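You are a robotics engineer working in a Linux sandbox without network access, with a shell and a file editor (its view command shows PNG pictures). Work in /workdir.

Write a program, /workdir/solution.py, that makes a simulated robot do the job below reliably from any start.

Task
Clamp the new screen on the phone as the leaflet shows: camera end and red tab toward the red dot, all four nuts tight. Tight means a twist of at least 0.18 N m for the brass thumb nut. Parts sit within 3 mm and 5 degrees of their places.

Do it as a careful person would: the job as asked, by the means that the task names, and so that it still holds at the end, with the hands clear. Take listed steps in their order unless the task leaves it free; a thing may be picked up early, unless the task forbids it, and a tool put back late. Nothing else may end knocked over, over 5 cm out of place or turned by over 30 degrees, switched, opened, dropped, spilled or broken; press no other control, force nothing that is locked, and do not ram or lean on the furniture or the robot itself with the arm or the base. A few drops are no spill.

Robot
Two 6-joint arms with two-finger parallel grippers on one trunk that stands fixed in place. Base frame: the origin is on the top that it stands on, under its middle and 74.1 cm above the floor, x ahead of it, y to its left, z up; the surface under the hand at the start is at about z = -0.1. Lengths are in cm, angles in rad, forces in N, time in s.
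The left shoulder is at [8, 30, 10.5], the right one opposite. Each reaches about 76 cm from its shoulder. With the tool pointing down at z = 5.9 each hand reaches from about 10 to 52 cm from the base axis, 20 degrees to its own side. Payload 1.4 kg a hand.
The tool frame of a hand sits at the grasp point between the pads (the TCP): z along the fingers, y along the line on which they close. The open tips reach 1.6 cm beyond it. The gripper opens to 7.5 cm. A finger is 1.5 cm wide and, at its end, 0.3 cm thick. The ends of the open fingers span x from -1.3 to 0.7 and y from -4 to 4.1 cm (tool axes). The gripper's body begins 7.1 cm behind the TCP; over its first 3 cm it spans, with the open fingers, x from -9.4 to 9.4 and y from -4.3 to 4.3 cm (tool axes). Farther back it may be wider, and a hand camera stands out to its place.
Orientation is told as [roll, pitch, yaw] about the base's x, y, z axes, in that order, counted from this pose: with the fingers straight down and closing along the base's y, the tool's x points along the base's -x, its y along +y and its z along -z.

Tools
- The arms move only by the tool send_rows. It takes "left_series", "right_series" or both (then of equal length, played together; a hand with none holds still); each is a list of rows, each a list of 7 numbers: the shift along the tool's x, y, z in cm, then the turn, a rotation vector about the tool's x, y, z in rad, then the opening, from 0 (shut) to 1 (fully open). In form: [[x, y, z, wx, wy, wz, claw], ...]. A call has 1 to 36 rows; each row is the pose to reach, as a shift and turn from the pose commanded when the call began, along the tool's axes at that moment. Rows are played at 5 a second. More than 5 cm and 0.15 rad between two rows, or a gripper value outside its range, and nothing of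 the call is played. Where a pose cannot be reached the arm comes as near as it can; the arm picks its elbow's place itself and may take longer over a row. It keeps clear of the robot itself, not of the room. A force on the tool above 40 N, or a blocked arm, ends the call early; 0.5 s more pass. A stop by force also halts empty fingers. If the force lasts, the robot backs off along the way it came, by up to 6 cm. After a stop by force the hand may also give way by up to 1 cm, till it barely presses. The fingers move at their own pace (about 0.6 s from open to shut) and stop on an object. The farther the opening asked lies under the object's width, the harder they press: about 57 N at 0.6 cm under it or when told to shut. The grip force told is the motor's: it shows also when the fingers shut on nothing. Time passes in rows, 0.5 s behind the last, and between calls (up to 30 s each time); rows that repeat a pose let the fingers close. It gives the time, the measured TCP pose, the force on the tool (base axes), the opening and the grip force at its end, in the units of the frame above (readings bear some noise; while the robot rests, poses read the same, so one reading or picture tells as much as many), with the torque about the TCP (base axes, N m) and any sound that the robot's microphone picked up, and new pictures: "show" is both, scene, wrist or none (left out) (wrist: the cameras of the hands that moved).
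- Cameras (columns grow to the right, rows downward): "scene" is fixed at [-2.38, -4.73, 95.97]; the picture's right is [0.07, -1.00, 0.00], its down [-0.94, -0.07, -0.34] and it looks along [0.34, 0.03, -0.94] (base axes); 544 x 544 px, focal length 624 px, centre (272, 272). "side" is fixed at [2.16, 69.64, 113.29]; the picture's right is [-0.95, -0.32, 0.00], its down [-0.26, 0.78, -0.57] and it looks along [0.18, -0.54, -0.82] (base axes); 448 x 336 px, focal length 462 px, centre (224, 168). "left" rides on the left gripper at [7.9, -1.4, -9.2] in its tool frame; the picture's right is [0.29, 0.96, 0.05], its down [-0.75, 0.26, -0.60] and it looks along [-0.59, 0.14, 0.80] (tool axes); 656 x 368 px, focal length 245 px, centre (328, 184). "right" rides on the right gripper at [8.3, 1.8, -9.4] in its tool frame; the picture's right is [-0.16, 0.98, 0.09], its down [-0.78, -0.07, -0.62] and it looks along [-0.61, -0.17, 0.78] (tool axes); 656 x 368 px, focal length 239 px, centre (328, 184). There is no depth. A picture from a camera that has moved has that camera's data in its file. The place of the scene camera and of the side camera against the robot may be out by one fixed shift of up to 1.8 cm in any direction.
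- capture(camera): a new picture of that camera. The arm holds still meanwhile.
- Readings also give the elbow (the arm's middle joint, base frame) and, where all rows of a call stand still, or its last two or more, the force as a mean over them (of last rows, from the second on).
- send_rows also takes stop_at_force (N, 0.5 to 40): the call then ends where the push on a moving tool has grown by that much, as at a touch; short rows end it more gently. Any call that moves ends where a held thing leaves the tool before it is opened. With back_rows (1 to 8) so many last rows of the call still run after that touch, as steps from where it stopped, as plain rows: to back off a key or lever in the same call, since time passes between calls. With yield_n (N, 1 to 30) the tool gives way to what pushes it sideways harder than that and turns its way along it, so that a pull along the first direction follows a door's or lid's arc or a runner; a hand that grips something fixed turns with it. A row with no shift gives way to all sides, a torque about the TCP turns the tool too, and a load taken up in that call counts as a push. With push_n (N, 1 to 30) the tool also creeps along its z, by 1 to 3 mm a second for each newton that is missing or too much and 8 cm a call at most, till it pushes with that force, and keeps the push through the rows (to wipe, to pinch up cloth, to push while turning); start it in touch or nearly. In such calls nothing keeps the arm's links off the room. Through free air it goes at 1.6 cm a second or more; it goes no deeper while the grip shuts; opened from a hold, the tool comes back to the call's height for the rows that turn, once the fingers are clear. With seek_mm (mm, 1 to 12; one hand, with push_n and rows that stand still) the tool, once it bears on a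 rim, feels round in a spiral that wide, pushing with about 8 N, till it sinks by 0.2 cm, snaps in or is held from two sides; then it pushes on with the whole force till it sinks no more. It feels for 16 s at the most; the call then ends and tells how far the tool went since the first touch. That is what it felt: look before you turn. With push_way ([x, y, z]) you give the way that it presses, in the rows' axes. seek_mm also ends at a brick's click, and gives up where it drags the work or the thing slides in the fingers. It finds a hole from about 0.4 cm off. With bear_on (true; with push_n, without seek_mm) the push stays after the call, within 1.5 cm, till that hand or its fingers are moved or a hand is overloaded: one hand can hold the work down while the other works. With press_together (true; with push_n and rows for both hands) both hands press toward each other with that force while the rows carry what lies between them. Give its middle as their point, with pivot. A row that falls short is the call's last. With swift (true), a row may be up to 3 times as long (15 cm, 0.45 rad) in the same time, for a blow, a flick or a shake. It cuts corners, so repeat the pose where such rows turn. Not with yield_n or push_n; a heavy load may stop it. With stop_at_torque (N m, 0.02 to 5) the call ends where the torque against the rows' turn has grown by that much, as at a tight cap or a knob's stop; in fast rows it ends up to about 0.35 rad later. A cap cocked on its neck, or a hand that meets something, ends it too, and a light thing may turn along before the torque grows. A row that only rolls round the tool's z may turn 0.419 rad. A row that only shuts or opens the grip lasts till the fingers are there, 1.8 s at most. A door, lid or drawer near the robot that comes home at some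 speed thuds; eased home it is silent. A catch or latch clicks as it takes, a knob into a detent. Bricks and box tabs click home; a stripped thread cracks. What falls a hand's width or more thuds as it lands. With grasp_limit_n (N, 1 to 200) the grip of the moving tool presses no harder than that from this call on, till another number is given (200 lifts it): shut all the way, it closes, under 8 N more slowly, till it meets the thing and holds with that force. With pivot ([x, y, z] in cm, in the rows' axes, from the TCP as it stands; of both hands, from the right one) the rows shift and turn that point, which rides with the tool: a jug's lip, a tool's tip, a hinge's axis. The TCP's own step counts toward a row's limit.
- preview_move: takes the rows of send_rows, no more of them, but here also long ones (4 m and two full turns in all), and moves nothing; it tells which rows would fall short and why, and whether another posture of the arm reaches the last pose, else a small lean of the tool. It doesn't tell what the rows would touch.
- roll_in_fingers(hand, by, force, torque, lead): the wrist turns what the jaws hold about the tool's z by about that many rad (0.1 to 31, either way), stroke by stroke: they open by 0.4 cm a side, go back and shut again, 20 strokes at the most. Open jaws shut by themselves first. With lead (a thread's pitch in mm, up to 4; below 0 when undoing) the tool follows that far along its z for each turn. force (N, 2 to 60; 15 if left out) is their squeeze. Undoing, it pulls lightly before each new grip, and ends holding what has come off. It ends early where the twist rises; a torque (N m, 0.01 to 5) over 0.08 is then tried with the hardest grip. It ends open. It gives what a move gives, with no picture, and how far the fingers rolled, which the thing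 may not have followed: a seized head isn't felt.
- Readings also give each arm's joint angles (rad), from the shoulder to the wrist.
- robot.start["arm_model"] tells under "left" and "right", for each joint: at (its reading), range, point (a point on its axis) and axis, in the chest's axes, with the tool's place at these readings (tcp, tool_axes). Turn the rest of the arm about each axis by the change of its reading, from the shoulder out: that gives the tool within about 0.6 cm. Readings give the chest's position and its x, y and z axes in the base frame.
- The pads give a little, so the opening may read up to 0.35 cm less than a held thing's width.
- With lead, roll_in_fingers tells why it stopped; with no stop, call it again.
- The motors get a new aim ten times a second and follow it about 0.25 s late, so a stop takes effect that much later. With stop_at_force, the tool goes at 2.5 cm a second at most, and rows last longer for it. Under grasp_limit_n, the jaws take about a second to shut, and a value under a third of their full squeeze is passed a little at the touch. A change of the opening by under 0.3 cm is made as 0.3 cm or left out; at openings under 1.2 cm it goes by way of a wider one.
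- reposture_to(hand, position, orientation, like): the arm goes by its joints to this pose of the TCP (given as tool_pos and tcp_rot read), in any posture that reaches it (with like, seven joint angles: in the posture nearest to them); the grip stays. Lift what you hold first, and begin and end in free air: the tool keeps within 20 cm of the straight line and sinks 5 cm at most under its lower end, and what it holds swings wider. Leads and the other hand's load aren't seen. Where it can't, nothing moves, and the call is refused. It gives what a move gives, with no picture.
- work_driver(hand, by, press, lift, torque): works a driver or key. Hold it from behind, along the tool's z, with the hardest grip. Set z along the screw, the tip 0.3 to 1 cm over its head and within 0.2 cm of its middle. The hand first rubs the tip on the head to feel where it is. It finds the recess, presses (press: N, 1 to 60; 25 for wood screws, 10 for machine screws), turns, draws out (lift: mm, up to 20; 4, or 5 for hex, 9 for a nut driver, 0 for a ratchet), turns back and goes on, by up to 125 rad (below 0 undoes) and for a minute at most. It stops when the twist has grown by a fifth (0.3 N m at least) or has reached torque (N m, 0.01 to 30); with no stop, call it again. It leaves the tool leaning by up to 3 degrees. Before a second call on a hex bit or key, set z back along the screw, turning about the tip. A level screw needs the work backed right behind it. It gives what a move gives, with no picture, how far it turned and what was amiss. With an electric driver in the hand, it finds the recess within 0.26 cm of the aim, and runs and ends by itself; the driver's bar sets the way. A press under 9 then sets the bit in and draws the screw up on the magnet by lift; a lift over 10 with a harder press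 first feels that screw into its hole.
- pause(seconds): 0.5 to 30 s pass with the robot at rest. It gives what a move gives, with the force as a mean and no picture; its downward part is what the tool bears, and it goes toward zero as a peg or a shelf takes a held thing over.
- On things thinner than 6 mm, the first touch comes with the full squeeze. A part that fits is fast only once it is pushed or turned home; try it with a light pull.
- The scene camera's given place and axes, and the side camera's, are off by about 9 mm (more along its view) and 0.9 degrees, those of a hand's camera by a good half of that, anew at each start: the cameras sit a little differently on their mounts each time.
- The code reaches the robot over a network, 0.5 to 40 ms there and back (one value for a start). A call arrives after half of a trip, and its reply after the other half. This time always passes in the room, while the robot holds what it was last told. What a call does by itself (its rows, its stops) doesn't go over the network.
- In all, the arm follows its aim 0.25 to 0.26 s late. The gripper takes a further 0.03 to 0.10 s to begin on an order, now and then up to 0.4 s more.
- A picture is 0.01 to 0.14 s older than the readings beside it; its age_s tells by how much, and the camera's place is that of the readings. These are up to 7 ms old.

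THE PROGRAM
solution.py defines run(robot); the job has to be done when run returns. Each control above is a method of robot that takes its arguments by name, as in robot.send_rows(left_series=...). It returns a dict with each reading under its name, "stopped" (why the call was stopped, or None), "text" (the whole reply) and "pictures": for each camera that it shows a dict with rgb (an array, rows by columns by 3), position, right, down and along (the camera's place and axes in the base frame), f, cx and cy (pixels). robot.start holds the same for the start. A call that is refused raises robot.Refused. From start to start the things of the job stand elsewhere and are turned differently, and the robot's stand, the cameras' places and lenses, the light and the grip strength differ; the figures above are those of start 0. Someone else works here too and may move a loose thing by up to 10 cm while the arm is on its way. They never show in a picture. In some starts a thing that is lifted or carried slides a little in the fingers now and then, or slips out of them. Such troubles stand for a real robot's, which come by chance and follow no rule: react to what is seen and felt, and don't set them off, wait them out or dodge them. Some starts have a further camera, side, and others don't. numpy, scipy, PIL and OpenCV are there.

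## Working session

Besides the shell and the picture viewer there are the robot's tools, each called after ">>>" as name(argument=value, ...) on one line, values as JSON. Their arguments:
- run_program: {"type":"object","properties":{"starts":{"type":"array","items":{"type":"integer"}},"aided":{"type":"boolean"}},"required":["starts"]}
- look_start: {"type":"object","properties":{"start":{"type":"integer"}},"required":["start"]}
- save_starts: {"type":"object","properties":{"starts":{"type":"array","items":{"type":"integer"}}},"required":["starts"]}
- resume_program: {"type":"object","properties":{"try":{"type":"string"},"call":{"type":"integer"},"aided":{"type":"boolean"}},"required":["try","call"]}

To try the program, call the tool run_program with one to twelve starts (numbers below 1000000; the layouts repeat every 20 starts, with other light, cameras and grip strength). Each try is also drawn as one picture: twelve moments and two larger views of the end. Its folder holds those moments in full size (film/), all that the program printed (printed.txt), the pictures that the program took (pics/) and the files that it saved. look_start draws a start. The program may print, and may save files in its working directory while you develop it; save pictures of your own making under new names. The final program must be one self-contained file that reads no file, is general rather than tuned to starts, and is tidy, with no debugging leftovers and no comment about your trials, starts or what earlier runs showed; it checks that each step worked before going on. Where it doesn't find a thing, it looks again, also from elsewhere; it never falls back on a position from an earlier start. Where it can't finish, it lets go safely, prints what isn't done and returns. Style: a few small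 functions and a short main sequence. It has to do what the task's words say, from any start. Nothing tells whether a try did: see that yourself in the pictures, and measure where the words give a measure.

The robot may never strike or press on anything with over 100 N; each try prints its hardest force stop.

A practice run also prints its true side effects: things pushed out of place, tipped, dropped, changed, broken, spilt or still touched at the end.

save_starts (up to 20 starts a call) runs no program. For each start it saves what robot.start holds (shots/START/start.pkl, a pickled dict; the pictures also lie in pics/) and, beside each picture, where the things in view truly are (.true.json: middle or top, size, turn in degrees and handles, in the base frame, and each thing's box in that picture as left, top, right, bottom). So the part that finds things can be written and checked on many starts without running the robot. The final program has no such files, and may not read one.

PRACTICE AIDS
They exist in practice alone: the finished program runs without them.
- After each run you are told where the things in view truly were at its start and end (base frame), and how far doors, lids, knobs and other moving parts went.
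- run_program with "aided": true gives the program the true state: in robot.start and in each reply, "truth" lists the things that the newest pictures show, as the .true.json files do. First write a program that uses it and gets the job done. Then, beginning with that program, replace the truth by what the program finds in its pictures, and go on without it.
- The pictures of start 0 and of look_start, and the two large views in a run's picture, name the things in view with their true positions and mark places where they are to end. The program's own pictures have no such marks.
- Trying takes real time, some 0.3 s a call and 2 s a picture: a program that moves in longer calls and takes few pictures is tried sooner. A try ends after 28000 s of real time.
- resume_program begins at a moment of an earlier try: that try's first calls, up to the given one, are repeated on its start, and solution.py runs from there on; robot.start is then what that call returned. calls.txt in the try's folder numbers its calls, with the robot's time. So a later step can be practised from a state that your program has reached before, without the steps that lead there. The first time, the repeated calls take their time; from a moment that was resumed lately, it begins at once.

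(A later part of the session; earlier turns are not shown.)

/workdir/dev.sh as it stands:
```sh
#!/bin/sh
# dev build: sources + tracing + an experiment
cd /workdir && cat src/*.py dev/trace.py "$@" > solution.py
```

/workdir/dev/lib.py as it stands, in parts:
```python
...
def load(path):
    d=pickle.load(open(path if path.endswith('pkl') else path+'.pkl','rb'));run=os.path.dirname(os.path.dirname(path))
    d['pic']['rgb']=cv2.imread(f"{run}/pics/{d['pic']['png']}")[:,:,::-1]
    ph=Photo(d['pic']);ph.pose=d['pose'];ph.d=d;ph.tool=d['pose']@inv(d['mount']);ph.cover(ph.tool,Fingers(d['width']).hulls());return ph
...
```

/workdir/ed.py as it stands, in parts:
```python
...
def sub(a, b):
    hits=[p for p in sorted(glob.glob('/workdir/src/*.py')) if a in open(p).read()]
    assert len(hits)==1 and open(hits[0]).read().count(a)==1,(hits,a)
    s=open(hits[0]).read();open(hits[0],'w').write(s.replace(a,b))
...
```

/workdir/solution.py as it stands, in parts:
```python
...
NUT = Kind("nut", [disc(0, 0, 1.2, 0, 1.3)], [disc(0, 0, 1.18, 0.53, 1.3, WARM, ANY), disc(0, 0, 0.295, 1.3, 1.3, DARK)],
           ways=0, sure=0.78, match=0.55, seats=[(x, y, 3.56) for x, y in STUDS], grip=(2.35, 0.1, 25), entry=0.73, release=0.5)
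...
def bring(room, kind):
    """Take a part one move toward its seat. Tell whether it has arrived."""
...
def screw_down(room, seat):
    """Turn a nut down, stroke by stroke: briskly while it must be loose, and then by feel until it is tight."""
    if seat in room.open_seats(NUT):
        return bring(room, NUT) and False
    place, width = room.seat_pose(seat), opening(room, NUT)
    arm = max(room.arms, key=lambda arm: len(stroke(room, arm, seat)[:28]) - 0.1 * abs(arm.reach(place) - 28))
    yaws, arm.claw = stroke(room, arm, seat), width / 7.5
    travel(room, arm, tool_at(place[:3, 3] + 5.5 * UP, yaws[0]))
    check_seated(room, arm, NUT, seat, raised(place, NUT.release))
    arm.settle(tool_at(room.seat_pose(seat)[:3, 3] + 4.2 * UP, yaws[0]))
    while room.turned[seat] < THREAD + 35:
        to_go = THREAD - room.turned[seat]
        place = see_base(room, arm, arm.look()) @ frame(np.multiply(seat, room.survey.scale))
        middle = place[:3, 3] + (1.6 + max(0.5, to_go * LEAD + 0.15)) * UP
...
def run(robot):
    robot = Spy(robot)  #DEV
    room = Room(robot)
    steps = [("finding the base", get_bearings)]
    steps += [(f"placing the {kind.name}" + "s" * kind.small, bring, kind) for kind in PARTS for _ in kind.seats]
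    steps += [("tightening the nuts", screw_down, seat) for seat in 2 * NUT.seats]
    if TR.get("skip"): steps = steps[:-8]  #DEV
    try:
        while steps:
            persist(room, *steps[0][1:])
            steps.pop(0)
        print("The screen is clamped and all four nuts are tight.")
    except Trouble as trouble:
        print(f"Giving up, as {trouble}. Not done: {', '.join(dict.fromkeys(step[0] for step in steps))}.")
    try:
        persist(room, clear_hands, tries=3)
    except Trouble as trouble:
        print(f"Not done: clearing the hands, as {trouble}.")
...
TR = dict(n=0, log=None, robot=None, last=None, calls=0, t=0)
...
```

```bash
cd /workdir && cat src/40_arm.py src/45_survey.py src/50_room.py
```

```text
# ---------------------------------------------------------------- one arm

class Arm:
    """An arm that is steered by its joints, so that their friction, play and zero errors can be made up for."""
    JOINTS = [0, 1, 3, 4, 5, 6]
    SLACK = np.array([0.009, 0.021, 0.013, 0.014, 0.014, 0.012])    # how far friction keeps a joint from its aim
    FLEX = np.array([0, 0.075, 0.05, 0.17, 0.15, 0.12])             # share of that gap by which the reading runs ahead
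    PLAY = np.array([0.0023, 0, 0, 0, 0, 0])                        # gear play that gravity does not take up

    def __init__(self, robot, side):
        self.robot, self.side = robot, side
        model, chest = robot.start["arm_model"][side], np.round(robot.start["chest position"], 1)
        self.zero, self.points, self.axes, limits = (np.array(model[key])[self.JOINTS]
                                                     for key in ("at", "point", "axis", "range"))
        self.points += chest
        self.lowest, self.highest = limits[:, 0] + 0.025, limits[:, 1] - 0.025
        self.tool = frame(model["tcp"] + chest, Rotation.from_matrix(np.transpose(model["tool_axes"])).as_rotvec())
        self.offset = np.zeros(6)                       # true minus read joint angles
        self.claw, self.load, self.parked, self.adrift = 1.0, None, False, False
        self.note(robot.start, self.zero)
        self.mount = inv(self.pose()) @ Photo(robot.start["pictures"][side]).pose

    def note(self, reply, aim):
        """Take in the readings; without an aim, the arm is holding still where it was stopped."""
        self.reply, self.width = reply, reply[self.side + "_gripper_width"]
        turn = Rotation.from_euler("xyz", reply[self.side + "_tcp_rot"]).as_rotvec()
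        joints = np.array(reply[self.side + "_joint angles"])[self.JOINTS]
        pose, rates = self.chain(joints)
        miss = difference(pose, frame(reply[self.side + "_tool_pos"], turn) @ FINGERS_DOWN)
        weighted = rates.T * np.square([0.055] * 3 + [1] * 3)       # blend the two noisy readings
        joints += np.linalg.solve(weighted @ rates + np.eye(6), weighted @ miss)
        self.aim = joints if aim is None else aim
        self.joints = joints - self.FLEX * (self.aim - joints) - self.PLAY * np.tanh((self.aim - joints) / 0.002)

    def links(self, joints):
        """The tool's pose, and an axis and a point for each joint."""
        pose, lines = np.eye(4), []
        for axis, point, angle in zip(self.axes, self.points, joints - self.zero):
            lines.append((pose[:3, :3] @ axis, apply(pose, point)))
            step = frame(turn=axis * angle)
            step[:3, 3] = point - step[:3, :3] @ point
            pose = pose @ step
        return pose @ self.tool, *np.swapaxes(lines, 0, 1)

    def chain(self, joints):
        """The tool's pose and its Jacobian, in the tool's axes."""
        pose, axes, points = self.links(joints)
        return pose, np.hstack([np.cross(axes, pose[:3, 3] - points) @ pose[:3, :3], axes @ pose[:3, :3]]).T

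    def pose(self, joints=None):
        """Where the tool truly is at these readings, by default the latest."""
        return self.links((self.joints if joints is None else joints) + self.offset)[0]

    def tip_height(self):
        return apply(self.pose(), Fingers.LINE)[:, 2].min()

    def balls(self, joints, width):
        """Rows of centre and radius for balls that fill the arm; the first five are its upper arm."""
        pose, _, points = self.links(joints + self.offset)
        knots = np.c_[points[1:], [4.5, 4, 4, 5, 3.5]]
        hand = np.vstack([Fingers(width).balls(), np.linspace([-1, 0, -13, 1], [*self.mount[:3, 3], 1.6], 5)])
        return np.vstack([*np.linspace(knots[:-1], knots[1:], 6, axis=1), np.c_[apply(pose, hand[:, :3]), hand[:, 3]]])

    def bearing(self, pose):
        return np.arctan2(*(pose[:2, 3] - self.points[0, :2])[::-1])

    def reach(self, pose):
        return norm(pose[:2, 3] - self.points[0, :2])

    def twist(self, tool):
        return wrapped(heading(tool @ FINGERS_DOWN) - self.bearing(tool))

    def swung(self, bearing, reach, height, twist=0.0):
        """A pose with the fingers down, told from the arm's own axis."""
        x, y, _ = self.points[0]
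        return tool_at([x + reach * np.cos(bearing), y + reach * np.sin(bearing), height], bearing + twist)

    def solve(self, target, margin=0.015, joints=None):
        """Readings that bring the tool to the target, and by how much its joints' ends make it miss."""
        if joints is None:
            joints = np.r_[self.bearing(target) * self.axes[0, 2], self.zero[1:5], self.twist(target) * self.axes[5, 2]]
        low = self.lowest + margin - np.minimum(self.offset, 0)
        high = self.highest - margin - np.maximum(self.offset, 0)
        weight = np.array([1, 1, 1, 5, 5, 5])
        for _ in range(25):
            joints = np.clip(joints, low, high)
            pose, rates = self.chain(joints + self.offset)
            miss, rates = difference(pose, target) * weight, rates * weight[:, None]
            step = np.linalg.lstsq(rates, miss, rcond=None)[0]
            free = ~((joints <= low) & (step < 0) | (joints >= high) & (step > 0))
            step = np.linalg.lstsq(rates * free, miss, rcond=None)[0]
            if abs(step).max() < 1e-4:
                break
            joints = joints + step * min(1, 0.5 / abs(step).max())
        return np.clip(joints, low, high), norm(miss)

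    def spaced(self, aims):
        """The aims, with more put in where they lie further apart than a row may go."""
        rows = [self.aim]
        for aim in np.clip(aims, self.lowest, self.highest):
            step = difference(self.links(rows[-1])[0], self.links(aim)[0])
            rows += list(np.linspace(rows[-1], aim, int(max(norm(step[:3]) / 4.5, norm(step[3:]) / 0.14)) + 2)[1:])
        return rows[1:]

    def send(self, aims, **options):
        """Play a list of joint aims."""
        aims = self.spaced(aims)
        for first in range(0, len(aims), 36):
            batch, origin = aims[first:first + 36], self.links(self.aim)[0]
            rows = [[*difference(origin, self.links(aim)[0]).tolist(), float(self.claw)] for aim in batch]
            reply = self.robot.send_rows(**{self.side + "_series": rows}, **options)
            stopped = reply["stopped"] or "out of reach" in reply["text"] and "out of reach"
            self.note(reply, None if stopped else batch[-1])
            trace_move(self)  #DEV
            if stopped:
                self.load = None if "left the tool" in stopped else self.load
                self.adrift = True
                raise Trouble(f"the {self.side} arm was stopped ({stopped})")

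    def rest(self):
        """Command the pose that the arm stands in: after any stop, rows count from a known pose only then."""
        self.note(self.robot.pause(seconds=1), None)
        position, orientation, like = (self.reply[self.side + key] for key in ("_tool_pos", "_tcp_rot", "_joint angles"))
        with suppress(self.robot.Refused):
            self.note(self.robot.reposture_to(hand=self.side, position=position, orientation=orientation, like=like), self.aim)
        self.adrift = False

    def line(self, start, target, pace):
        """Joint angles along a straight line from the joints `start` to a pose, `pace` cm to a row."""
        goal = self.solve(target)[0]
        a, b = self.pose(start), self.pose(goal)
        count = int(max(norm((b - a)[:3, 3]) / pace, norm(difference(a, b)[3:]) / 0.135, abs(goal - start).max() / 0.18)) + 1
        path = []
        for share in np.arange(1, count) / count:
            between = start + share * (goal - start)
            pose = self.pose(between)
            pose[:3, 3] = a[:3, 3] + share * (b - a)[:3, 3]
            path.append(self.solve(pose, joints=between)[0])
        return path + [goal]

    def path(self, targets, pace, start):
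        path = [start]
        for target in targets:
            path += self.line(path[-1], target, pace)
        return path

    def move(self, *targets, pace=3.0):
        path, self.parked = self.path(targets, pace, self.joints), False
        aims = list(path[1:] + np.clip(np.diff(path, axis=0) / 0.003, -0.75, 0.75) * self.SLACK)
        self.send(aims + aims[-1:])

    def nudge(self, step, rows=1):
        """A short step of the joints, each aim running ahead by what the friction takes."""
        way, lag = np.sign(step) * (abs(step) > 0.0012), self.aim - self.joints
        lead = np.where(way, way * np.clip(way * lag, 0.7 * self.SLACK, 1.7 * self.SLACK), lag)
        self.send([self.joints + lead + way * abs(step) * min(1, k / rows) for k in range(1, rows + 2)])

    def creep(self, target):
        miss = difference(self.pose(), target)
        step = self.solve(target, joints=self.joints)[0] - self.joints
        self.nudge(step, 1 + int(norm(miss[:3]) / 0.5 + norm(miss[3:]) / 0.08))

    def settle(self, target):
        for _ in range(3):
            self.creep(target)
            if norm((self.pose() - target)[:3, 3]) < 0.18:
                break

    def correction(self, target, point, round_part):
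        """Steps of shoulder and wrist that bring a point of the tool to where the target has it.

        A round part may turn, so that the wrist's roll, with its short lever, can do the fine work.
        """
        pose, rates = self.chain(self.joints + self.offset)
        miss = difference(pose @ frame(point), target @ frame(point))
        rates[:3] += np.cross(rates[3:].T, point).T
        rows, ease = ([0, 1, 2], [0, 1, 0, 0.06, 0.3, 1]) if round_part else ([0, 1, 2, 5], [0, 1, 0, 1, 1, 1])
        return np.linalg.lstsq(rates[rows] * ease, miss[rows], rcond=None)[0] * ease

    def poise(self, target, height):
        """Hover so that the shoulder alone, which swings true whatever its friction, can lower the tool to the target."""
        goal = self.solve(target, joints=self.joints)[0]
        goal[1] -= height / self.chain(goal)[1][2, 1]
        self.creep(self.pose(goal))

    def trim(self, target, point, round_part):
        """While hovering, correct with the wrist until the point would come down on its place."""
        for _ in range(8):
            step = self.correction(target, point, round_part)
            trace("    trim", step * 1e3)  #DEV
            step *= abs(step) > [1, 1, 1, 0.003, 0.0025, 0.005]
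            if not step.any():
                break
            self.nudge(0.85 * step)

    def dip(self, depth):
        step = depth / -(self.pose()[2, :3] @ self.chain(self.joints + self.offset)[1][:3, 1])
        self.nudge(np.array([0, step, 0, 0, 0, 0]), 1 + int(abs(depth) / 0.25))

    def lower(self, target):
        """Go down to the target in short steps, and tell how far above it the tool was held up."""
        gaps, bears = [np.inf] * 4 + [(self.pose() - target)[2, 3]], False
        while gaps[-1] > 0.1 and gaps[-3 if bears else -5] - gaps[-1] > 0.12:
            self.creep(raised(target, max(gaps[-1] - 0.4, -0.1)))
            gaps.append((self.pose() - target)[2, 3])
            bears = self.reply[self.side + "_ft_force"][2] > 4
        return gaps[-1]

    def grip(self, width, force=None, rows=2):
        self.claw = min(1.0, width / 7.5)
        rest = self.joints + np.clip(self.aim - self.joints, -0.7 * self.SLACK, 0.7 * self.SLACK)
        self.send([rest] * rows, **({"grasp_limit_n": force} if force else {}))

    def look(self):
        photo = Photo(self.robot.capture(camera=self.side)["pictures"][self.side])
        photo.pose = self.pose() @ self.mount
        photo.cover(self.pose(), Fingers(self.width).hulls())
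        trace_photo(self, photo)  #DEV
        return photo

    def calibrate(self):
        """Find how the camera sits on the hand from the outline of the fingers."""
        photo = Photo(self.robot.capture(camera=self.side)["pictures"][self.side])
        fit = photo.search([Fingers(self.width)], photo.pose @ inv(self.mount), 1, [0.5] * 3 + [0.007] * 3, 1.2)
        self.mount = inv(fit.pose) @ photo.pose


# ---------------------------------------------------------------- where the base and the arms truly are

class Survey:
    """A Kalman filter over both arms' joint offsets, the pose of the base and the size of the parts."""
    NOISE = np.diag(np.square([0.1, 0.1, 0.1, 0.004, 0.004, 0.005]))
    DRIFT = np.diag(np.square([0.0005] * 12 + [0.015, 0.015, 0, 0.001, 0]))
    SHOVE = np.diag(np.square([0] * 12 + [1, 1, 0, 0.1, 0]))

    def __init__(self, arms, base, scale):
        self.arms = arms
        self.adopt(np.r_[np.zeros(12), base[:3, 3], heading(base), scale])
        self.spread = np.diag(np.square([0] * 12 + [2, 2, 0.6, 0.03, 0.02]))
        for k, arm in enumerate(arms):      # the offsets turn the tool much more than they shift it
            shifts = arm.chain(arm.zero)[1][:3] / 0.8
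            loose = np.diag(1 / np.square([0.04, 0.04, 0.04, 0.06, 0.06, 0.09]))
            self.spread[6 * k:6 * k + 6, 6 * k:6 * k + 6] = inv(loose + shifts.T @ shifts)

    def adopt(self, state):
        self.state, self.base, self.scale = state, frame(state[12:15], state[15] * UP), state[16]
        self.bench = state[14] - SLAB * self.scale
        self.arms[0].offset, self.arms[1].offset = state[:6], state[6:12]

    def update(self, arm, view):
        """Take in the pose of the base as the arm's camera sees it."""
        view, before = scaled(view, 1 / self.scale), self.state

        def misfit(state):
            self.adopt(state)
            return difference(arm.pose(), self.base @ inv(arm.mount @ scaled(view, self.scale)))

        state, spread = before, self.spread + self.DRIFT
        for turn in range(3):
            miss = misfit(state)
            rates = np.transpose([(misfit(state + step) - miss) / 1e-5 for step in np.eye(17) * 1e-5])
            if turn == 0 and miss @ np.linalg.solve(rates @ spread @ rates.T + self.NOISE, miss) > 25:
                spread = spread + self.SHOVE
            gain = spread @ rates.T @ inv(rates @ spread @ rates.T + self.NOISE)
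            if turn == 0: trace("survey miss", miss * [10, 10, 10, 1e3, 1e3, 1e3])  #DEV
            state = before - gain @ (miss + rates @ (before - state))
        self.spread = spread - gain @ rates @ spread
        self.adopt(state)


# ---------------------------------------------------------------- what stands where

class Room:
    """The arms, the things as they were last seen, and the parts that are in their seats."""
    POLE = [disc(0, 0, 5.5, 0, 6), disc(0, 0, 4.5, 6, 11), disc(0, 0, 2.7, 11, 90)]
    SHOULDERS = [solid for y in (-30, 30) for solid in (box(6, y, 3.5, 10, 0, 2), disc(6, y, 6.5, 2, 12))]
    NEIGHBOURS = [box(70, y, 28, 30, 0, 30) for y in (-79, 79)]

    def __init__(self, robot):
        self.robot, self.arms = robot, [Arm(robot, "left"), Arm(robot, "right")]
        self.arms[0].berth, self.arms[1].berth = self.arms[0].swung(0.9, 24, 12), self.arms[1].swung(-0.2, 25, 12)
        self.other = dict(zip(self.arms, self.arms[::-1]))
        self.parked_balls = {arm: np.vstack([arm.balls(arm.solve(arm.berth)[0], 0)[:18], [*apply(arm.berth, [-2, 0, -10]), 9]])
                             for arm in self.arms}
        self.survey = Survey(self.arms, frame(UP), 1.0)
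        self.sightings = defaultdict(list)      # for each kind, pairs of score and pose, the surest first
        self.placed = []                # pairs of kind and seat
        self.turned = {}                # how far the nut in a seat has been turned
        self.awkward = []               # poses of the tool that have led to trouble
        self.mistaken = []              # poses where a part was sighted and could not be taken
        self.scene_error, self.untouched = np.eye(4), None

    def open_seats(self, kind):
        return [seat for seat in kind.seats if (kind, seat) not in self.placed]

    def seat_pose(self, seat):
        return self.survey.base @ frame(np.multiply(seat, self.survey.scale))

    def assembly(self, shown=()):
        """The solids of the base and its parts; of those that are not shown, only what they hide counts."""
        return BASE.solids + [solid.shifted(seat) for kind, seat in self.placed
                              for solid in (kind.solids if kind in shown else kind.bulk)]

    def things(self):
        """Kind, pose and scale of all that has been seen."""
        return [(kind, pose, 1 if kind is LEAFLET else self.survey.scale)
                for kind, sightings in self.sightings.items() for _, pose in sightings]

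    def gaps(self, points, besides=()):
        """How far each point is from the nearest thing, besides those that stand at the given poses."""
        gaps = [solid.distance(points) for solid in self.POLE + self.SHOULDERS + self.NEIGHBOURS]
        for kind, pose, scale in self.things():
            local = apply(inv(pose), np.vstack([points] + [[*other[:2, 3], -9] for other in besides])) / scale
            gap = np.min([solid.distance(local) for solid in kind.bulk], axis=0) * scale
            if kind is LEAFLET or (gap[len(points):] > 0).all():
                gaps.append(gap[:len(points)])
        return np.min(gaps, axis=0)

    def clearance(self, arm, path, width, besides):
        balls, others = np.vstack([arm.balls(joints, width)[5:] for joints in path]), self.parked_balls[self.other[arm]]
        to_other_arm = (cdist(balls[:, :3], others[:, :3]) - others[:, 3]).min(1) - 1.5
        return (np.minimum(self.gaps(balls[:, :3], besides), to_other_arm) - balls[:, 3]).min()

    def strain(self, arm, tool, width):
        """How ill a pose of the tool suits an arm: 0 if it is reached with room to spare."""
        if abs(arm.twist(tool)) > 2.3 or tool[2, 2] > -0.75 or arm.reach(tool @ frame([-4.4, 0, -16.5])) > 61:
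            return 99
        joints, miss = arm.solve(tool, 0.05)
        if miss > 1:
            return 99
        cramped, stretched = max(0, 1.5 - self.clearance(arm, [joints], width, [tool])), max(0, 0.85 - joints[2])
        tried = sum(norm(difference(tool, other) * [1, 1, 1, 10, 10, 10]) < 3 for other in self.awkward)
        return 30 * miss + 3 * arm.solve(raised(tool, 4), joints=joints)[1] + 5 * cramped ** 2 + 80 * stretched ** 2 + 2 * tried

    def scene(self):
        photo = Photo(self.robot.capture(camera="scene")["pictures"]["scene"])
        photo.pose = self.scene_error @ photo.pose
        for arm in self.arms:
            photo.cover_balls(arm.balls(arm.joints, arm.width) * [1, 1, 1, 0.6])
        trace_photo(None, photo)  #DEV
        return photo

    def resting(self, photo, kind, pose):
        """A pose on the bench, moved along its line of sight onto the base or the plate if these are in the way."""
        ray = (photo.pose - pose)[:3, 3]
        steps = np.outer(np.arange(6, 0, -0.1), ray / ray[2])
        supports = [(other, place) for other, place, _ in self.things() if other in (BASE, PLATE) and other is not kind]
        supports += [(other, self.seat_pose(seat)) for other, seat in self.placed if not other.small]
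        for step, (other, place) in product(steps, supports):
            if other.bulk[0].distance(apply(inv(place), [pose[:3, 3] + step]) / self.survey.scale) < -0.3:
                return frame(step) @ pose
        return pose

    def note(self, photo, kinds, middle=(35, 0), span=48):
        """Take in where the picture shows things of these kinds; what it does not show is remembered."""
        scale = self.survey.scale
        for kind in kinds:
            for other, pose, size in self.things():
                if other is LEAFLET and kind is not LEAFLET:
                    photo.cover(pose, [solid.vertices() for solid in other.bulk])
                elif other is BASE and not kind.ways:
                    photo.cover(pose, [disc(x, y, 1.2, 0, 5.5).vertices() * size for x, y in STUDS])
            search = kind, np.r_[middle, self.survey.bench + kind.level], span, 1 if kind is LEAFLET else scale
            found, doubtful = sweep(photo, *search), self.mistaken
            if kind.righted:            # what has lain there all along is hardly a fallen part
                doubtful = doubtful + 2 * [pose for score, pose in sweep(self.untouched, *search) if score > kind.sure - 0.06]
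            trace("  sweep", kind.name, [(round(float(s), 2), p[:2, 3].round(1).tolist()) for s, p in found if s > kind.sure - 0.1])  #DEV
            new = [(score, self.resting(photo, kind, pose)) for score, pose in found if score > kind.sure and pose[0, 3] > -2]
            old = [(kind.sure + (0.3 if apart(pose, self.survey.base) < 7.5 else 0.05), pose) for _, pose in self.sightings[kind]
                   if all(apart(pose, other) > 2.5 for _, other in new)]
            rated = [(score - 0.04 * sum(apart(pose, other) < 2.5 for other in doubtful), pose) for score, pose in new + old]
            rated = sorted((sighting for sighting in rated if sighting[0] > kind.sure), key=lambda sighting: -sighting[0])
            self.sightings[kind] = rated[:len(self.open_seats(kind))]
```

```bash
cd /workdir && cat src/55_travel.py src/60_plan.py; cat dev/trace.py dev/skip.py dev/drops.py; cat ed.py
```

```text
# ---------------------------------------------------------------- getting about

def travel(room, arm, goal):
    """Go up, across and down to the goal, round anything tall, with the other arm out of the way."""
    if goal is not arm.berth:
        park(room, room.other[arm])
    height, width, ends = room.survey.bench + 11, 7.5 * arm.claw or arm.width, (arm.pose(), goal)
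    first, last = (raised(pose, max(0, height - pose[2, 3])) for pose in ends)
    wanted = min(1.8, room.clearance(arm, [arm.solve(pose)[0] for pose in (first, last)], width, ends)) - 0.3
    detours = [[]] + [[arm.swung(bearing, reach, height, twist)] for twist in (0, 1.3, -1.3) for reach in (28, 21, 36)
                      for bearing in np.linspace(arm.bearing(first), arm.bearing(last), 3)]

    def lack(detour):
        path = arm.path([*detour, last], 5, arm.solve(first)[0])
        inside = min(arm.reach(first), arm.reach(last), 19) - 1 - min(arm.reach(arm.pose(joints)) for joints in path)
        return max(inside / 4, wanted - room.clearance(arm, path, width, ends))

    missing, detour = cheapest(((lack(detour), detour) for detour in detours), 0)
    if detour or missing > 0: trace("  detour", missing, wanted, [p[:3, 3] for p in detour])  #DEV
    if missing > 1.5 and goal is not arm.berth:
        raise Trouble(f"the {arm.side} arm has no clear way")
    arm.move(first, *detour, last, goal)


def park(room, *arms):
    for arm in arms:
        if not arm.parked:
            travel(room, arm, arm.berth)
            arm.parked = True


def views(room):
    """Pictures of the bench from ever more places, each with the middle and span of what it shows."""
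    yield room.scene(),
    park(room, *room.arms)
    yield room.scene(),
    for (bearing, reach, twist), arm in product(((0.5, 24, 0), (0, 22, 1.3), (0, 22, -1.3), (0, 36, 0), (1, 24, 0),
                                                (0.6, 34, 0), (1, 22, 1.3), (-0.4, 24, 0)), room.arms[::-1]):
        inward = -np.sign(arm.points[0, 1])
        tool = arm.swung(inward * bearing, reach, room.survey.bench + 12, inward * twist)
        if room.strain(arm, tool, arm.width) < 8:
            travel(room, arm, tool)
            yield arm.look(), tool[:2, 3], 24
            yield room.scene(),


def find(room, kind):
    """How a thing of this kind lies, and where; it is looked for from other places until it shows."""
    for count, (photo, *area) in enumerate(views(room)):
        room.note(photo, PARTS[PARTS.index(kind):] if kind in PARTS and not area else [kind], *area)
        if count and not any(room.sightings[state] for state in states(kind)):
            room.note(photo, states(kind)[1:], *area)
        for state in states(kind)[::-1]:
            if room.sightings[state]:
                return state, room.sightings[state][0][1]
    room.mistaken = []
    raise Trouble(f"no {kind.name} is to be seen")


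def see_base(room, arm, photo):
    """The pose of the base in a picture of the hand's camera, which also improves the survey."""
    survey, solids = room.survey, room.assembly([PLATE])
    fit = photo.fit(solids, survey.base, survey.scale, [0.5] * 3 + [0.02, 0.02, 0.03], reaches=(10, 8, 5, 3, 2, 2))
    if fit.share < 0.6:
        start = photo.slide(solids, scaled(inv(photo.pose) @ survey.base, 1 / survey.scale), 4)
        wide = photo.fit(solids, survey.base, survey.scale, [2] * 3 + [0.1] * 3, start, (20, 14, 10, 8, 5, 3, 2, 2))
        fit = max(fit, wide, key=lambda fit: fit.count)
    trace("  base", fit.share, fit.count)  #DEV
    if fit.share < 0.45:
        raise Trouble("the base is not where it was")
    if not room.open_seats(PLATE):      # the plate has play on the studs, so it must not have the last word
        first = fit  #DEV
        fit = photo.fit(room.assembly(), fit.pose, survey.scale, [0.1, 0.1, 0.02, 0.002, 0.002, 0.01], reaches=(3, 2, 2))
        trace("  base2", fit.share, fit.count, difference(first.pose, fit.pose) * MM)  #DEV
    view = inv(photo.pose) @ fit.pose
    survey.update(arm, view)
    room.sightings[BASE] = [(1, survey.base)]
    return arm.pose() @ arm.mount @ view


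def get_bearings(room):
    """Find leaflet and base, and learn from several views of the base where the hands and cameras truly are."""
    room.scene_error = np.eye(4)
    park(room, *room.arms)
    find(room, LEAFLET)
    guess, photo = find(room, BASE)[1], room.scene()
    ray = (photo.fit(BASE.solids, guess, 1, [2, 2, 10, 0.001, 0.001, 0.1]).pose - photo.pose)[:3, 3]
    scale = (guess - photo.pose)[2, 3] / ray[2]
    survey = room.survey = Survey(room.arms, guess, scale)
    TR["survey"] = survey; trace("scale", scale, guess[:3, 3])  #DEV
    for arm in room.arms[::-1]:
        arm.calibrate()
        for twist in (0, 1.2, -1.2):
            tools = [tool_at(survey.base[:3, 3] + (8 if twist else 10) * UP, arm.bearing(survey.base) + twist * share)
                     @ frame([back, aside, 0]) for share in (1, 0.5) for back in (3.5, 0) for aside in (0, 3, -3)]
            travel(room, arm, cheapest(((-room.clearance(arm, [arm.solve(tool)[0]], 7.5, [survey.base]), tool)
                                        for tool in tools), -3)[1])
            see_base(room, arm, arm.look())
            fit = photo.fit(BASE.solids, guess, survey.scale, [2, 2, 4, 0.001, 0.001, 0.1])
            error = frame((survey.base - fit.pose)[:3, 3])
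            room.sightings[LEAFLET] = [(1, error @ inv(room.scene_error) @ room.sightings[LEAFLET][0][1])]
            room.scene_error = error
    trace("survey", survey.state[:12] * 1e3, survey.state[12:16], survey.scale, error[:3, 3], true("base"))  #DEV
    room.untouched, photo.pose = photo, room.scene_error @ photo.pose
    return True


# ---------------------------------------------------------------- choosing an arm and a grip

Hold = namedtuple("Hold", "arm lean grip")              # grip: the pose of the tool on the part
Move = namedtuple("Move", "hold start end seat")        # without a seat, the part is laid down to be taken anew


def holds(room, kind):
    flips = (0, np.pi) if kind.ways == 1 or kind.righted else (0,)
    leans = (0, 0.2, -0.2, 0.4, -0.4) + ((0.55, -0.55, 0.68, -0.65) if kind.small else ())
    height = kind.tips * room.survey.scale + 0.6
    return [Hold(arm, lean, tool_at((height + 0.45 * abs(lean)) * UP, flip, lean) @ frame(-UP))
            for lean, arm, flip in product(leans, room.arms, flips)]


def opening(room, kind):
    return min(7.5, kind.width * room.survey.scale + 1.7)


def stroke(room, arm, seat):
    """The yaws, from high to low, through which a hand can turn round a stud."""
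    pose = raised(room.seat_pose(seat), 2.2)
    yaws = arm.bearing(pose) + np.arange(2.2, -2.3, -0.13)
    runs = groupby(yaws, lambda yaw: room.strain(arm, tool_at(pose[:3, 3], yaw), opening(room, NUT)) < 1.5)
    return max((list(run) for free, run in runs if free), key=len, default=[])


def best_turn(room, kind, hold, pose, twist=0.0):
    """What it costs to hold a part at a pose, and which of its like turns costs least."""
    def cost(tool):
        return (room.strain(hold.arm, tool, opening(room, kind)) + 6 * abs(hold.lean)
                + 0.5 * (abs(hold.arm.twist(tool)) - twist) ** 2 + 0.03 * abs(hold.arm.reach(tool) - 28))

    return cheapest((cost(turned @ hold.grip), turned) for turned in turns(pose, kind.ways or 16))


def best_seat(room, kind, hold):
    """What it costs to put a part in with this hold, its pose there, and the seat."""
    offers = []
    for seat in room.open_seats(kind):
        pose = room.seat_pose(seat)
        if hold.lean and not kind.ways:
            offers.append((99, pose, seat))
        elif kind is NUT:
            yaws = stroke(room, hold.arm, seat)[2:] or [0]
            offers.append((5000 / len(yaws) ** 2.5, frame(pose[:3, 3], yaws[0] * UP), seat))
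        else:
            offers.append((*best_turn(room, kind, hold, pose, 0 if kind.ways else 1.4), seat))
    return cheapest(offers)


def bare_spots(room, kind, start):
    """Poses on the bench where the scene camera sees room for a part and the fingers."""
    park(room, *room.arms)
    photo = room.scene()
    room.note(photo, PARTS[PARTS.index(states(kind)[0]) + 1:])
    shade = np.log(photo.rgb + 20)
    busy = (cv2.morphologyEx(shade, cv2.MORPH_GRADIENT, np.ones((3, 3))).max(2) > 0.2) | (photo.covered > 0)
    half = kind.bulk[0].ring.max(0) * room.survey.scale + 1.5
    patch = np.array([[x, y, 0] for x in np.linspace(-half[0], half[0], 25) for y in np.linspace(-half[1], half[1], 15)])
    for x, y in product(range(10, 48, 3), range(-39, 42, 3)):
        if room.gaps(np.array([[x, y, -9]]))[0] > half[1]:
            for spot in turns(frame([x, y, room.survey.bench], heading(start) * UP), 12 if kind.ways else 1):
                points = apply(spot, patch)
                if busy[photo.index(photo.pixels(apply(inv(photo.pose), points)))].mean() < 0.02 and room.gaps(points).min() > 0:
                    yield spot


def plan_seating(room, kind, start):
    """The best move toward a seat: straight there, or to a spot where an arm gets a better grip."""
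    options = [(hold, best_turn(room, kind, hold, start), best_seat(room, kind, hold)) for hold in holds(room, kind)]
    direct = cheapest((take[0] + put[0], Move(hold, take[1], *put[1:])) for hold, take, put in options)
    takers, putters = (sorted(options, key=lambda option: option[k][0])[:4 if kind.ways else 2] for k in (1, 2))
    bound = takers[0][1][0] + putters[0][2][0] + 7

    def relay(spot):
        firsts = [(hold, take, best_turn(room, kind, hold, spot)) for hold, take, _ in takers]
        cost, move = cheapest((take[0] + lay[0], Move(hold, take[1], lay[1], None)) for hold, take, lay in firsts)
        if cost < 99:
            cost += min(best_turn(room, kind, hold, spot)[0] + put[0] for hold, _, put in putters)
        return cost + 4, move

    trace("  direct", direct[0], bound)  #DEV
    if direct[0] > bound:
        spots = sorted(bare_spots(room, kind, start), key=lambda spot: apart(spot, start) + apart(spot, room.survey.base))
        direct = cheapest([direct, cheapest(map(relay, spots), bound)])
    return direct


def plan_righting(room, kind, start):
    """The best move that tips a fallen part most of a quarter turn, or else lays it where that can be done."""
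    heights = np.outer([kind.righted.height, -kind.height], UP) * room.survey.scale / 2
    tip = frame(heights[0], [0, -1.33, 0]) @ frame(heights[1])
    takers = sorted(((*best_turn(room, kind, hold, start), hold) for hold in holds(room, kind)), key=lambda taker: taker[0])
    ways = [(*taker, tip) for taker in takers if taker[0] < 30 and abs(taker[2].lean) > 0.6] + [(*takers[0], np.eye(4))]

    def offers(spot):
        for cost, turned, hold, turn in ways:
            more, end = best_turn(room, states(kind)[0], hold._replace(grip=turn @ hold.grip), spot, 1.4 * (turn is not tip))
            yield cost + more + 25 * (turn is not tip), Move(hold, turned, end @ turn, None)

    spots = sorted(bare_spots(room, states(kind)[0], start),
                   key=lambda spot: apart(spot, start) - 5 * min(10, room.gaps(spot[None, :3, 3])[0]))
    return cheapest((cheapest(offers(spot)) for spot in spots[:25]), ways[0][0] + 8)


def plan(room, kind, start):
    cost, move = (plan_righting if kind.righted else plan_seating)(room, kind, start)
    trace("PLAN", kind.name, cost, move.hold.arm.side, move.hold.lean, *[(p[:2, 3].round(1).tolist(), round(float(move.hold.arm.reach(p))), round(float(move.hold.arm.twist(p @ move.hold.grip)), 1)) for p in (move.start, move.end)], move.seat)  #DEV
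    if cost > 60:
        raise Trouble(f"neither arm can get at the {kind.name}")
    return move


import pickle, os, time
np.set_printoptions(precision=2, suppress=True, linewidth=200)
TR = dict(n=0, log=None, robot=None, last=None, calls=0, t=0)
def trace(*a):
    if TR['log'] is None: TR['log'] = open('trace.txt', 'w')
    print(f"[{TR['calls']} {TR['t']:.0f}s]", *[round(float(x), 3) if isinstance(x, (float, np.floating)) else x for x in a], file=TR['log'], flush=True)
def trace_move(arm):
    r = arm.reply; TR['t'] = r['t']
    if TR['t'] > TR.get('cap', 2600): raise SystemError('dev time cap')
    with open('moves.pkl', 'ab') as f: pickle.dump((TR['calls'], arm.side, arm.aim, arm.joints, r[arm.side + '_ft_force'], r[arm.side + '_torque'], arm.chain(arm.joints)), f)
    trace('  mv', arm.side[0], arm.pose()[:3, 3], 'lag', ((arm.aim - arm.joints) * 1000).round().astype(int), 'F', r[arm.side + '_ft_force'], 'w', arm.width, r[arm.side + '_grasp_force'],
          [(k, v) for k, v in r.items() if not k.startswith(('left_', 'right_', 'chest', 'text', 'truth', 'pictures')) and 'joints allow' not in k and k != 't' and v] or '')
def trace_photo(arm, photo):
    os.makedirs('dbg', exist_ok=True)
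    photo.name = f"dbg/{TR['calls']:04d}_{arm.side[0] if arm else 's'}"
    if not arm: pickle.dump(dict(pic=TR["last"], pose=photo.pose, covered=np.packbits(photo.covered)), open(photo.name + ".pkl", "wb"))
    if arm: pickle.dump(dict(pic=TR['last'], pose=photo.pose, mount=arm.mount, width=arm.width, joints=arm.joints, offset=arm.offset, side=arm.side, state=TR['survey'].state if TR.get('survey') else None), open(photo.name + '.pkl', 'wb'))
def trace_fit(photo, at, met):
    if not hasattr(photo, 'name'): return
    if not hasattr(photo, 'im'):
        im = np.clip(photo.rgb[:, :, ::-1], 0, 255).astype(np.uint8)
        photo.im = cv2.resize(im, None, fx=2, fy=2, interpolation=cv2.INTER_CUBIC)
    for p, g in zip(at, met):
        cv2.circle(photo.im, tuple((np.clip((p + .5) * 2 - .5, -99, 3000) * 4).round().astype(int).tolist()), 3, (255, 0, 255) if g else (0, 255, 255), -1, cv2.LINE_AA, 2)
    cv2.imwrite(photo.name + '.jpg', photo.im, [cv2.IMWRITE_JPEG_QUALITY, 88])
class Spy:
    def __init__(s, robot): s.r = robot; s.start = robot.start; s.Refused = robot.Refused; s.truth = robot.start.get('truth'); TR['robot'] = s
    def __getattr__(s, name):
        def call(**k):
            r = getattr(s.r, name)(**k); TR['calls'] += 1
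            if r.get('pictures'):
                p = list(r['pictures'].values())[0]
                TR['last'] = dict(p, rgb=None, png=sorted(os.listdir('pics'), key=lambda f: (int(f.split('_')[0]), f.endswith('png')))[-1])
                s.truth = r.get('truth')
            return r
        return call
def true(name):
    return [(t['centre'], t['yaw'], t['tilt']) for t in (TR['robot'].truth or []) if name in t['name'].split()]
MM = np.array([10, 10, 10, 1e3, 1e3, 1e3])
def near(kind, pose):
    return sorted(true(states(kind)[0].name), key=lambda t: norm(t[0] - pose[:3, 3]))[:1]
TR.update(skip=True, cap=1400)
TR.update(skip=True, cap=1700)
LEFT = {PHONE: 1, SCREEN: 1, PAD: 1, SLEEVE: 2, PLATE: 1, NUT: 2}
import sys
_send = Arm.send
def send(self, aims, **o):
    if 'rng' not in TR:
        TR['rng'] = np.random.default_rng(int(self.robot.start['pictures']['scene']['rgb'].sum()))
        for k in (PHONE, SCREEN, PAD, PLATE): LEFT[k] = int(TR['rng'].random() < BIG)
    if self.load and LEFT.get(self.load.kind) and sys._getframe(2).f_code.co_name == 'travel' and sys._getframe(3).f_code.co_name == 'put_in':
        LEFT[self.load.kind] -= 1
        aims = aims[:TR['rng'].integers(2, len(aims) - 1)]
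        _send(self, aims)
        self.claw = min(1, (self.width + 1.2) / 7.5)
        _send(self, aims[-1:] * 2)
        self.load, self.adrift = None, True
        raise Trouble('DROP left the tool')
    _send(self, aims, **o)
Arm.send = send
BIG = 0
import glob
def sub(a, b):
    hits=[p for p in sorted(glob.glob('/workdir/src/*.py')) if a in open(p).read()]
    assert len(hits)==1 and open(hits[0]).read().count(a)==1,(hits,a)
    s=open(hits[0]).read();open(hits[0],'w').write(s.replace(a,b))
def fn(name, text):
    """replace a whole def (top level or method) by text"""
    import re
    for p in sorted(glob.glob('/workdir/src/*.py')):
        s=open(p).read();m=re.search(r'^( *)def '+name+r'\(.*\n(?:\1 +.*\n|\n(?=\1 ))*',s,re.M)
        if m: open(p,'w').write(s[:m.start()]+text.lstrip('\n')+(s[m.end():] if text else s[m.end():].lstrip('\n')));return
    raise KeyError(name)
```

```bash
cd /workdir && python3 - <<'E'
from ed import *
sub('''f"placing the {kind.name}" + "s" * kind.small''', '''f"placing the {kind.name}" + ("s" if kind.small else "")''')
sub('''        return bring(room, NUT) and False
''','''        bring(room, NUT)
        return False
''')
E
cat > final.sh <<'E'
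#!/bin/sh
# final build: the sources without the tracing lines
cd /workdir && cat src/*.py | grep -v '#DEV$' > solution.py && ! grep -n 'trace\|TR\[\|Spy\|\bMM\b' solution.py
E
chmod +x final.sh; ./final.sh; python3 - <<'E'
import pickle, solution as S
class R:
    class Refused(Exception): pass
    start = pickle.load(open('shots/0/start.pkl','rb'))
    def __getattr__(s, n):
        def f(**k): raise s.Refused('no')
        return f
S.run(R())
E
python3 -m pyflakes solution.py 2>&1 | head; ./dev.sh dev/skip.py
```

```text
Trying again, as no.
Trying again, as no.
Trying again, as no.
Trying again, as no.
Trying again, as no.
Trying again, as no.
Trying again, as no.
Trying again, as no.
Trying again, as no.
Trying again, as no.
Trying again, as no.
Trying again, as no.
Trying again, as no.
Giving up, as no. Not done: finding the base, placing the phone, placing the screen, placing the pad, placing the sleeves, placing the plate, placing the nuts, tightening the nuts.
Trying again, as no.
Trying again, as no.
Not done: clearing the hands, as no.
python3.13: No module named pyflakes
```

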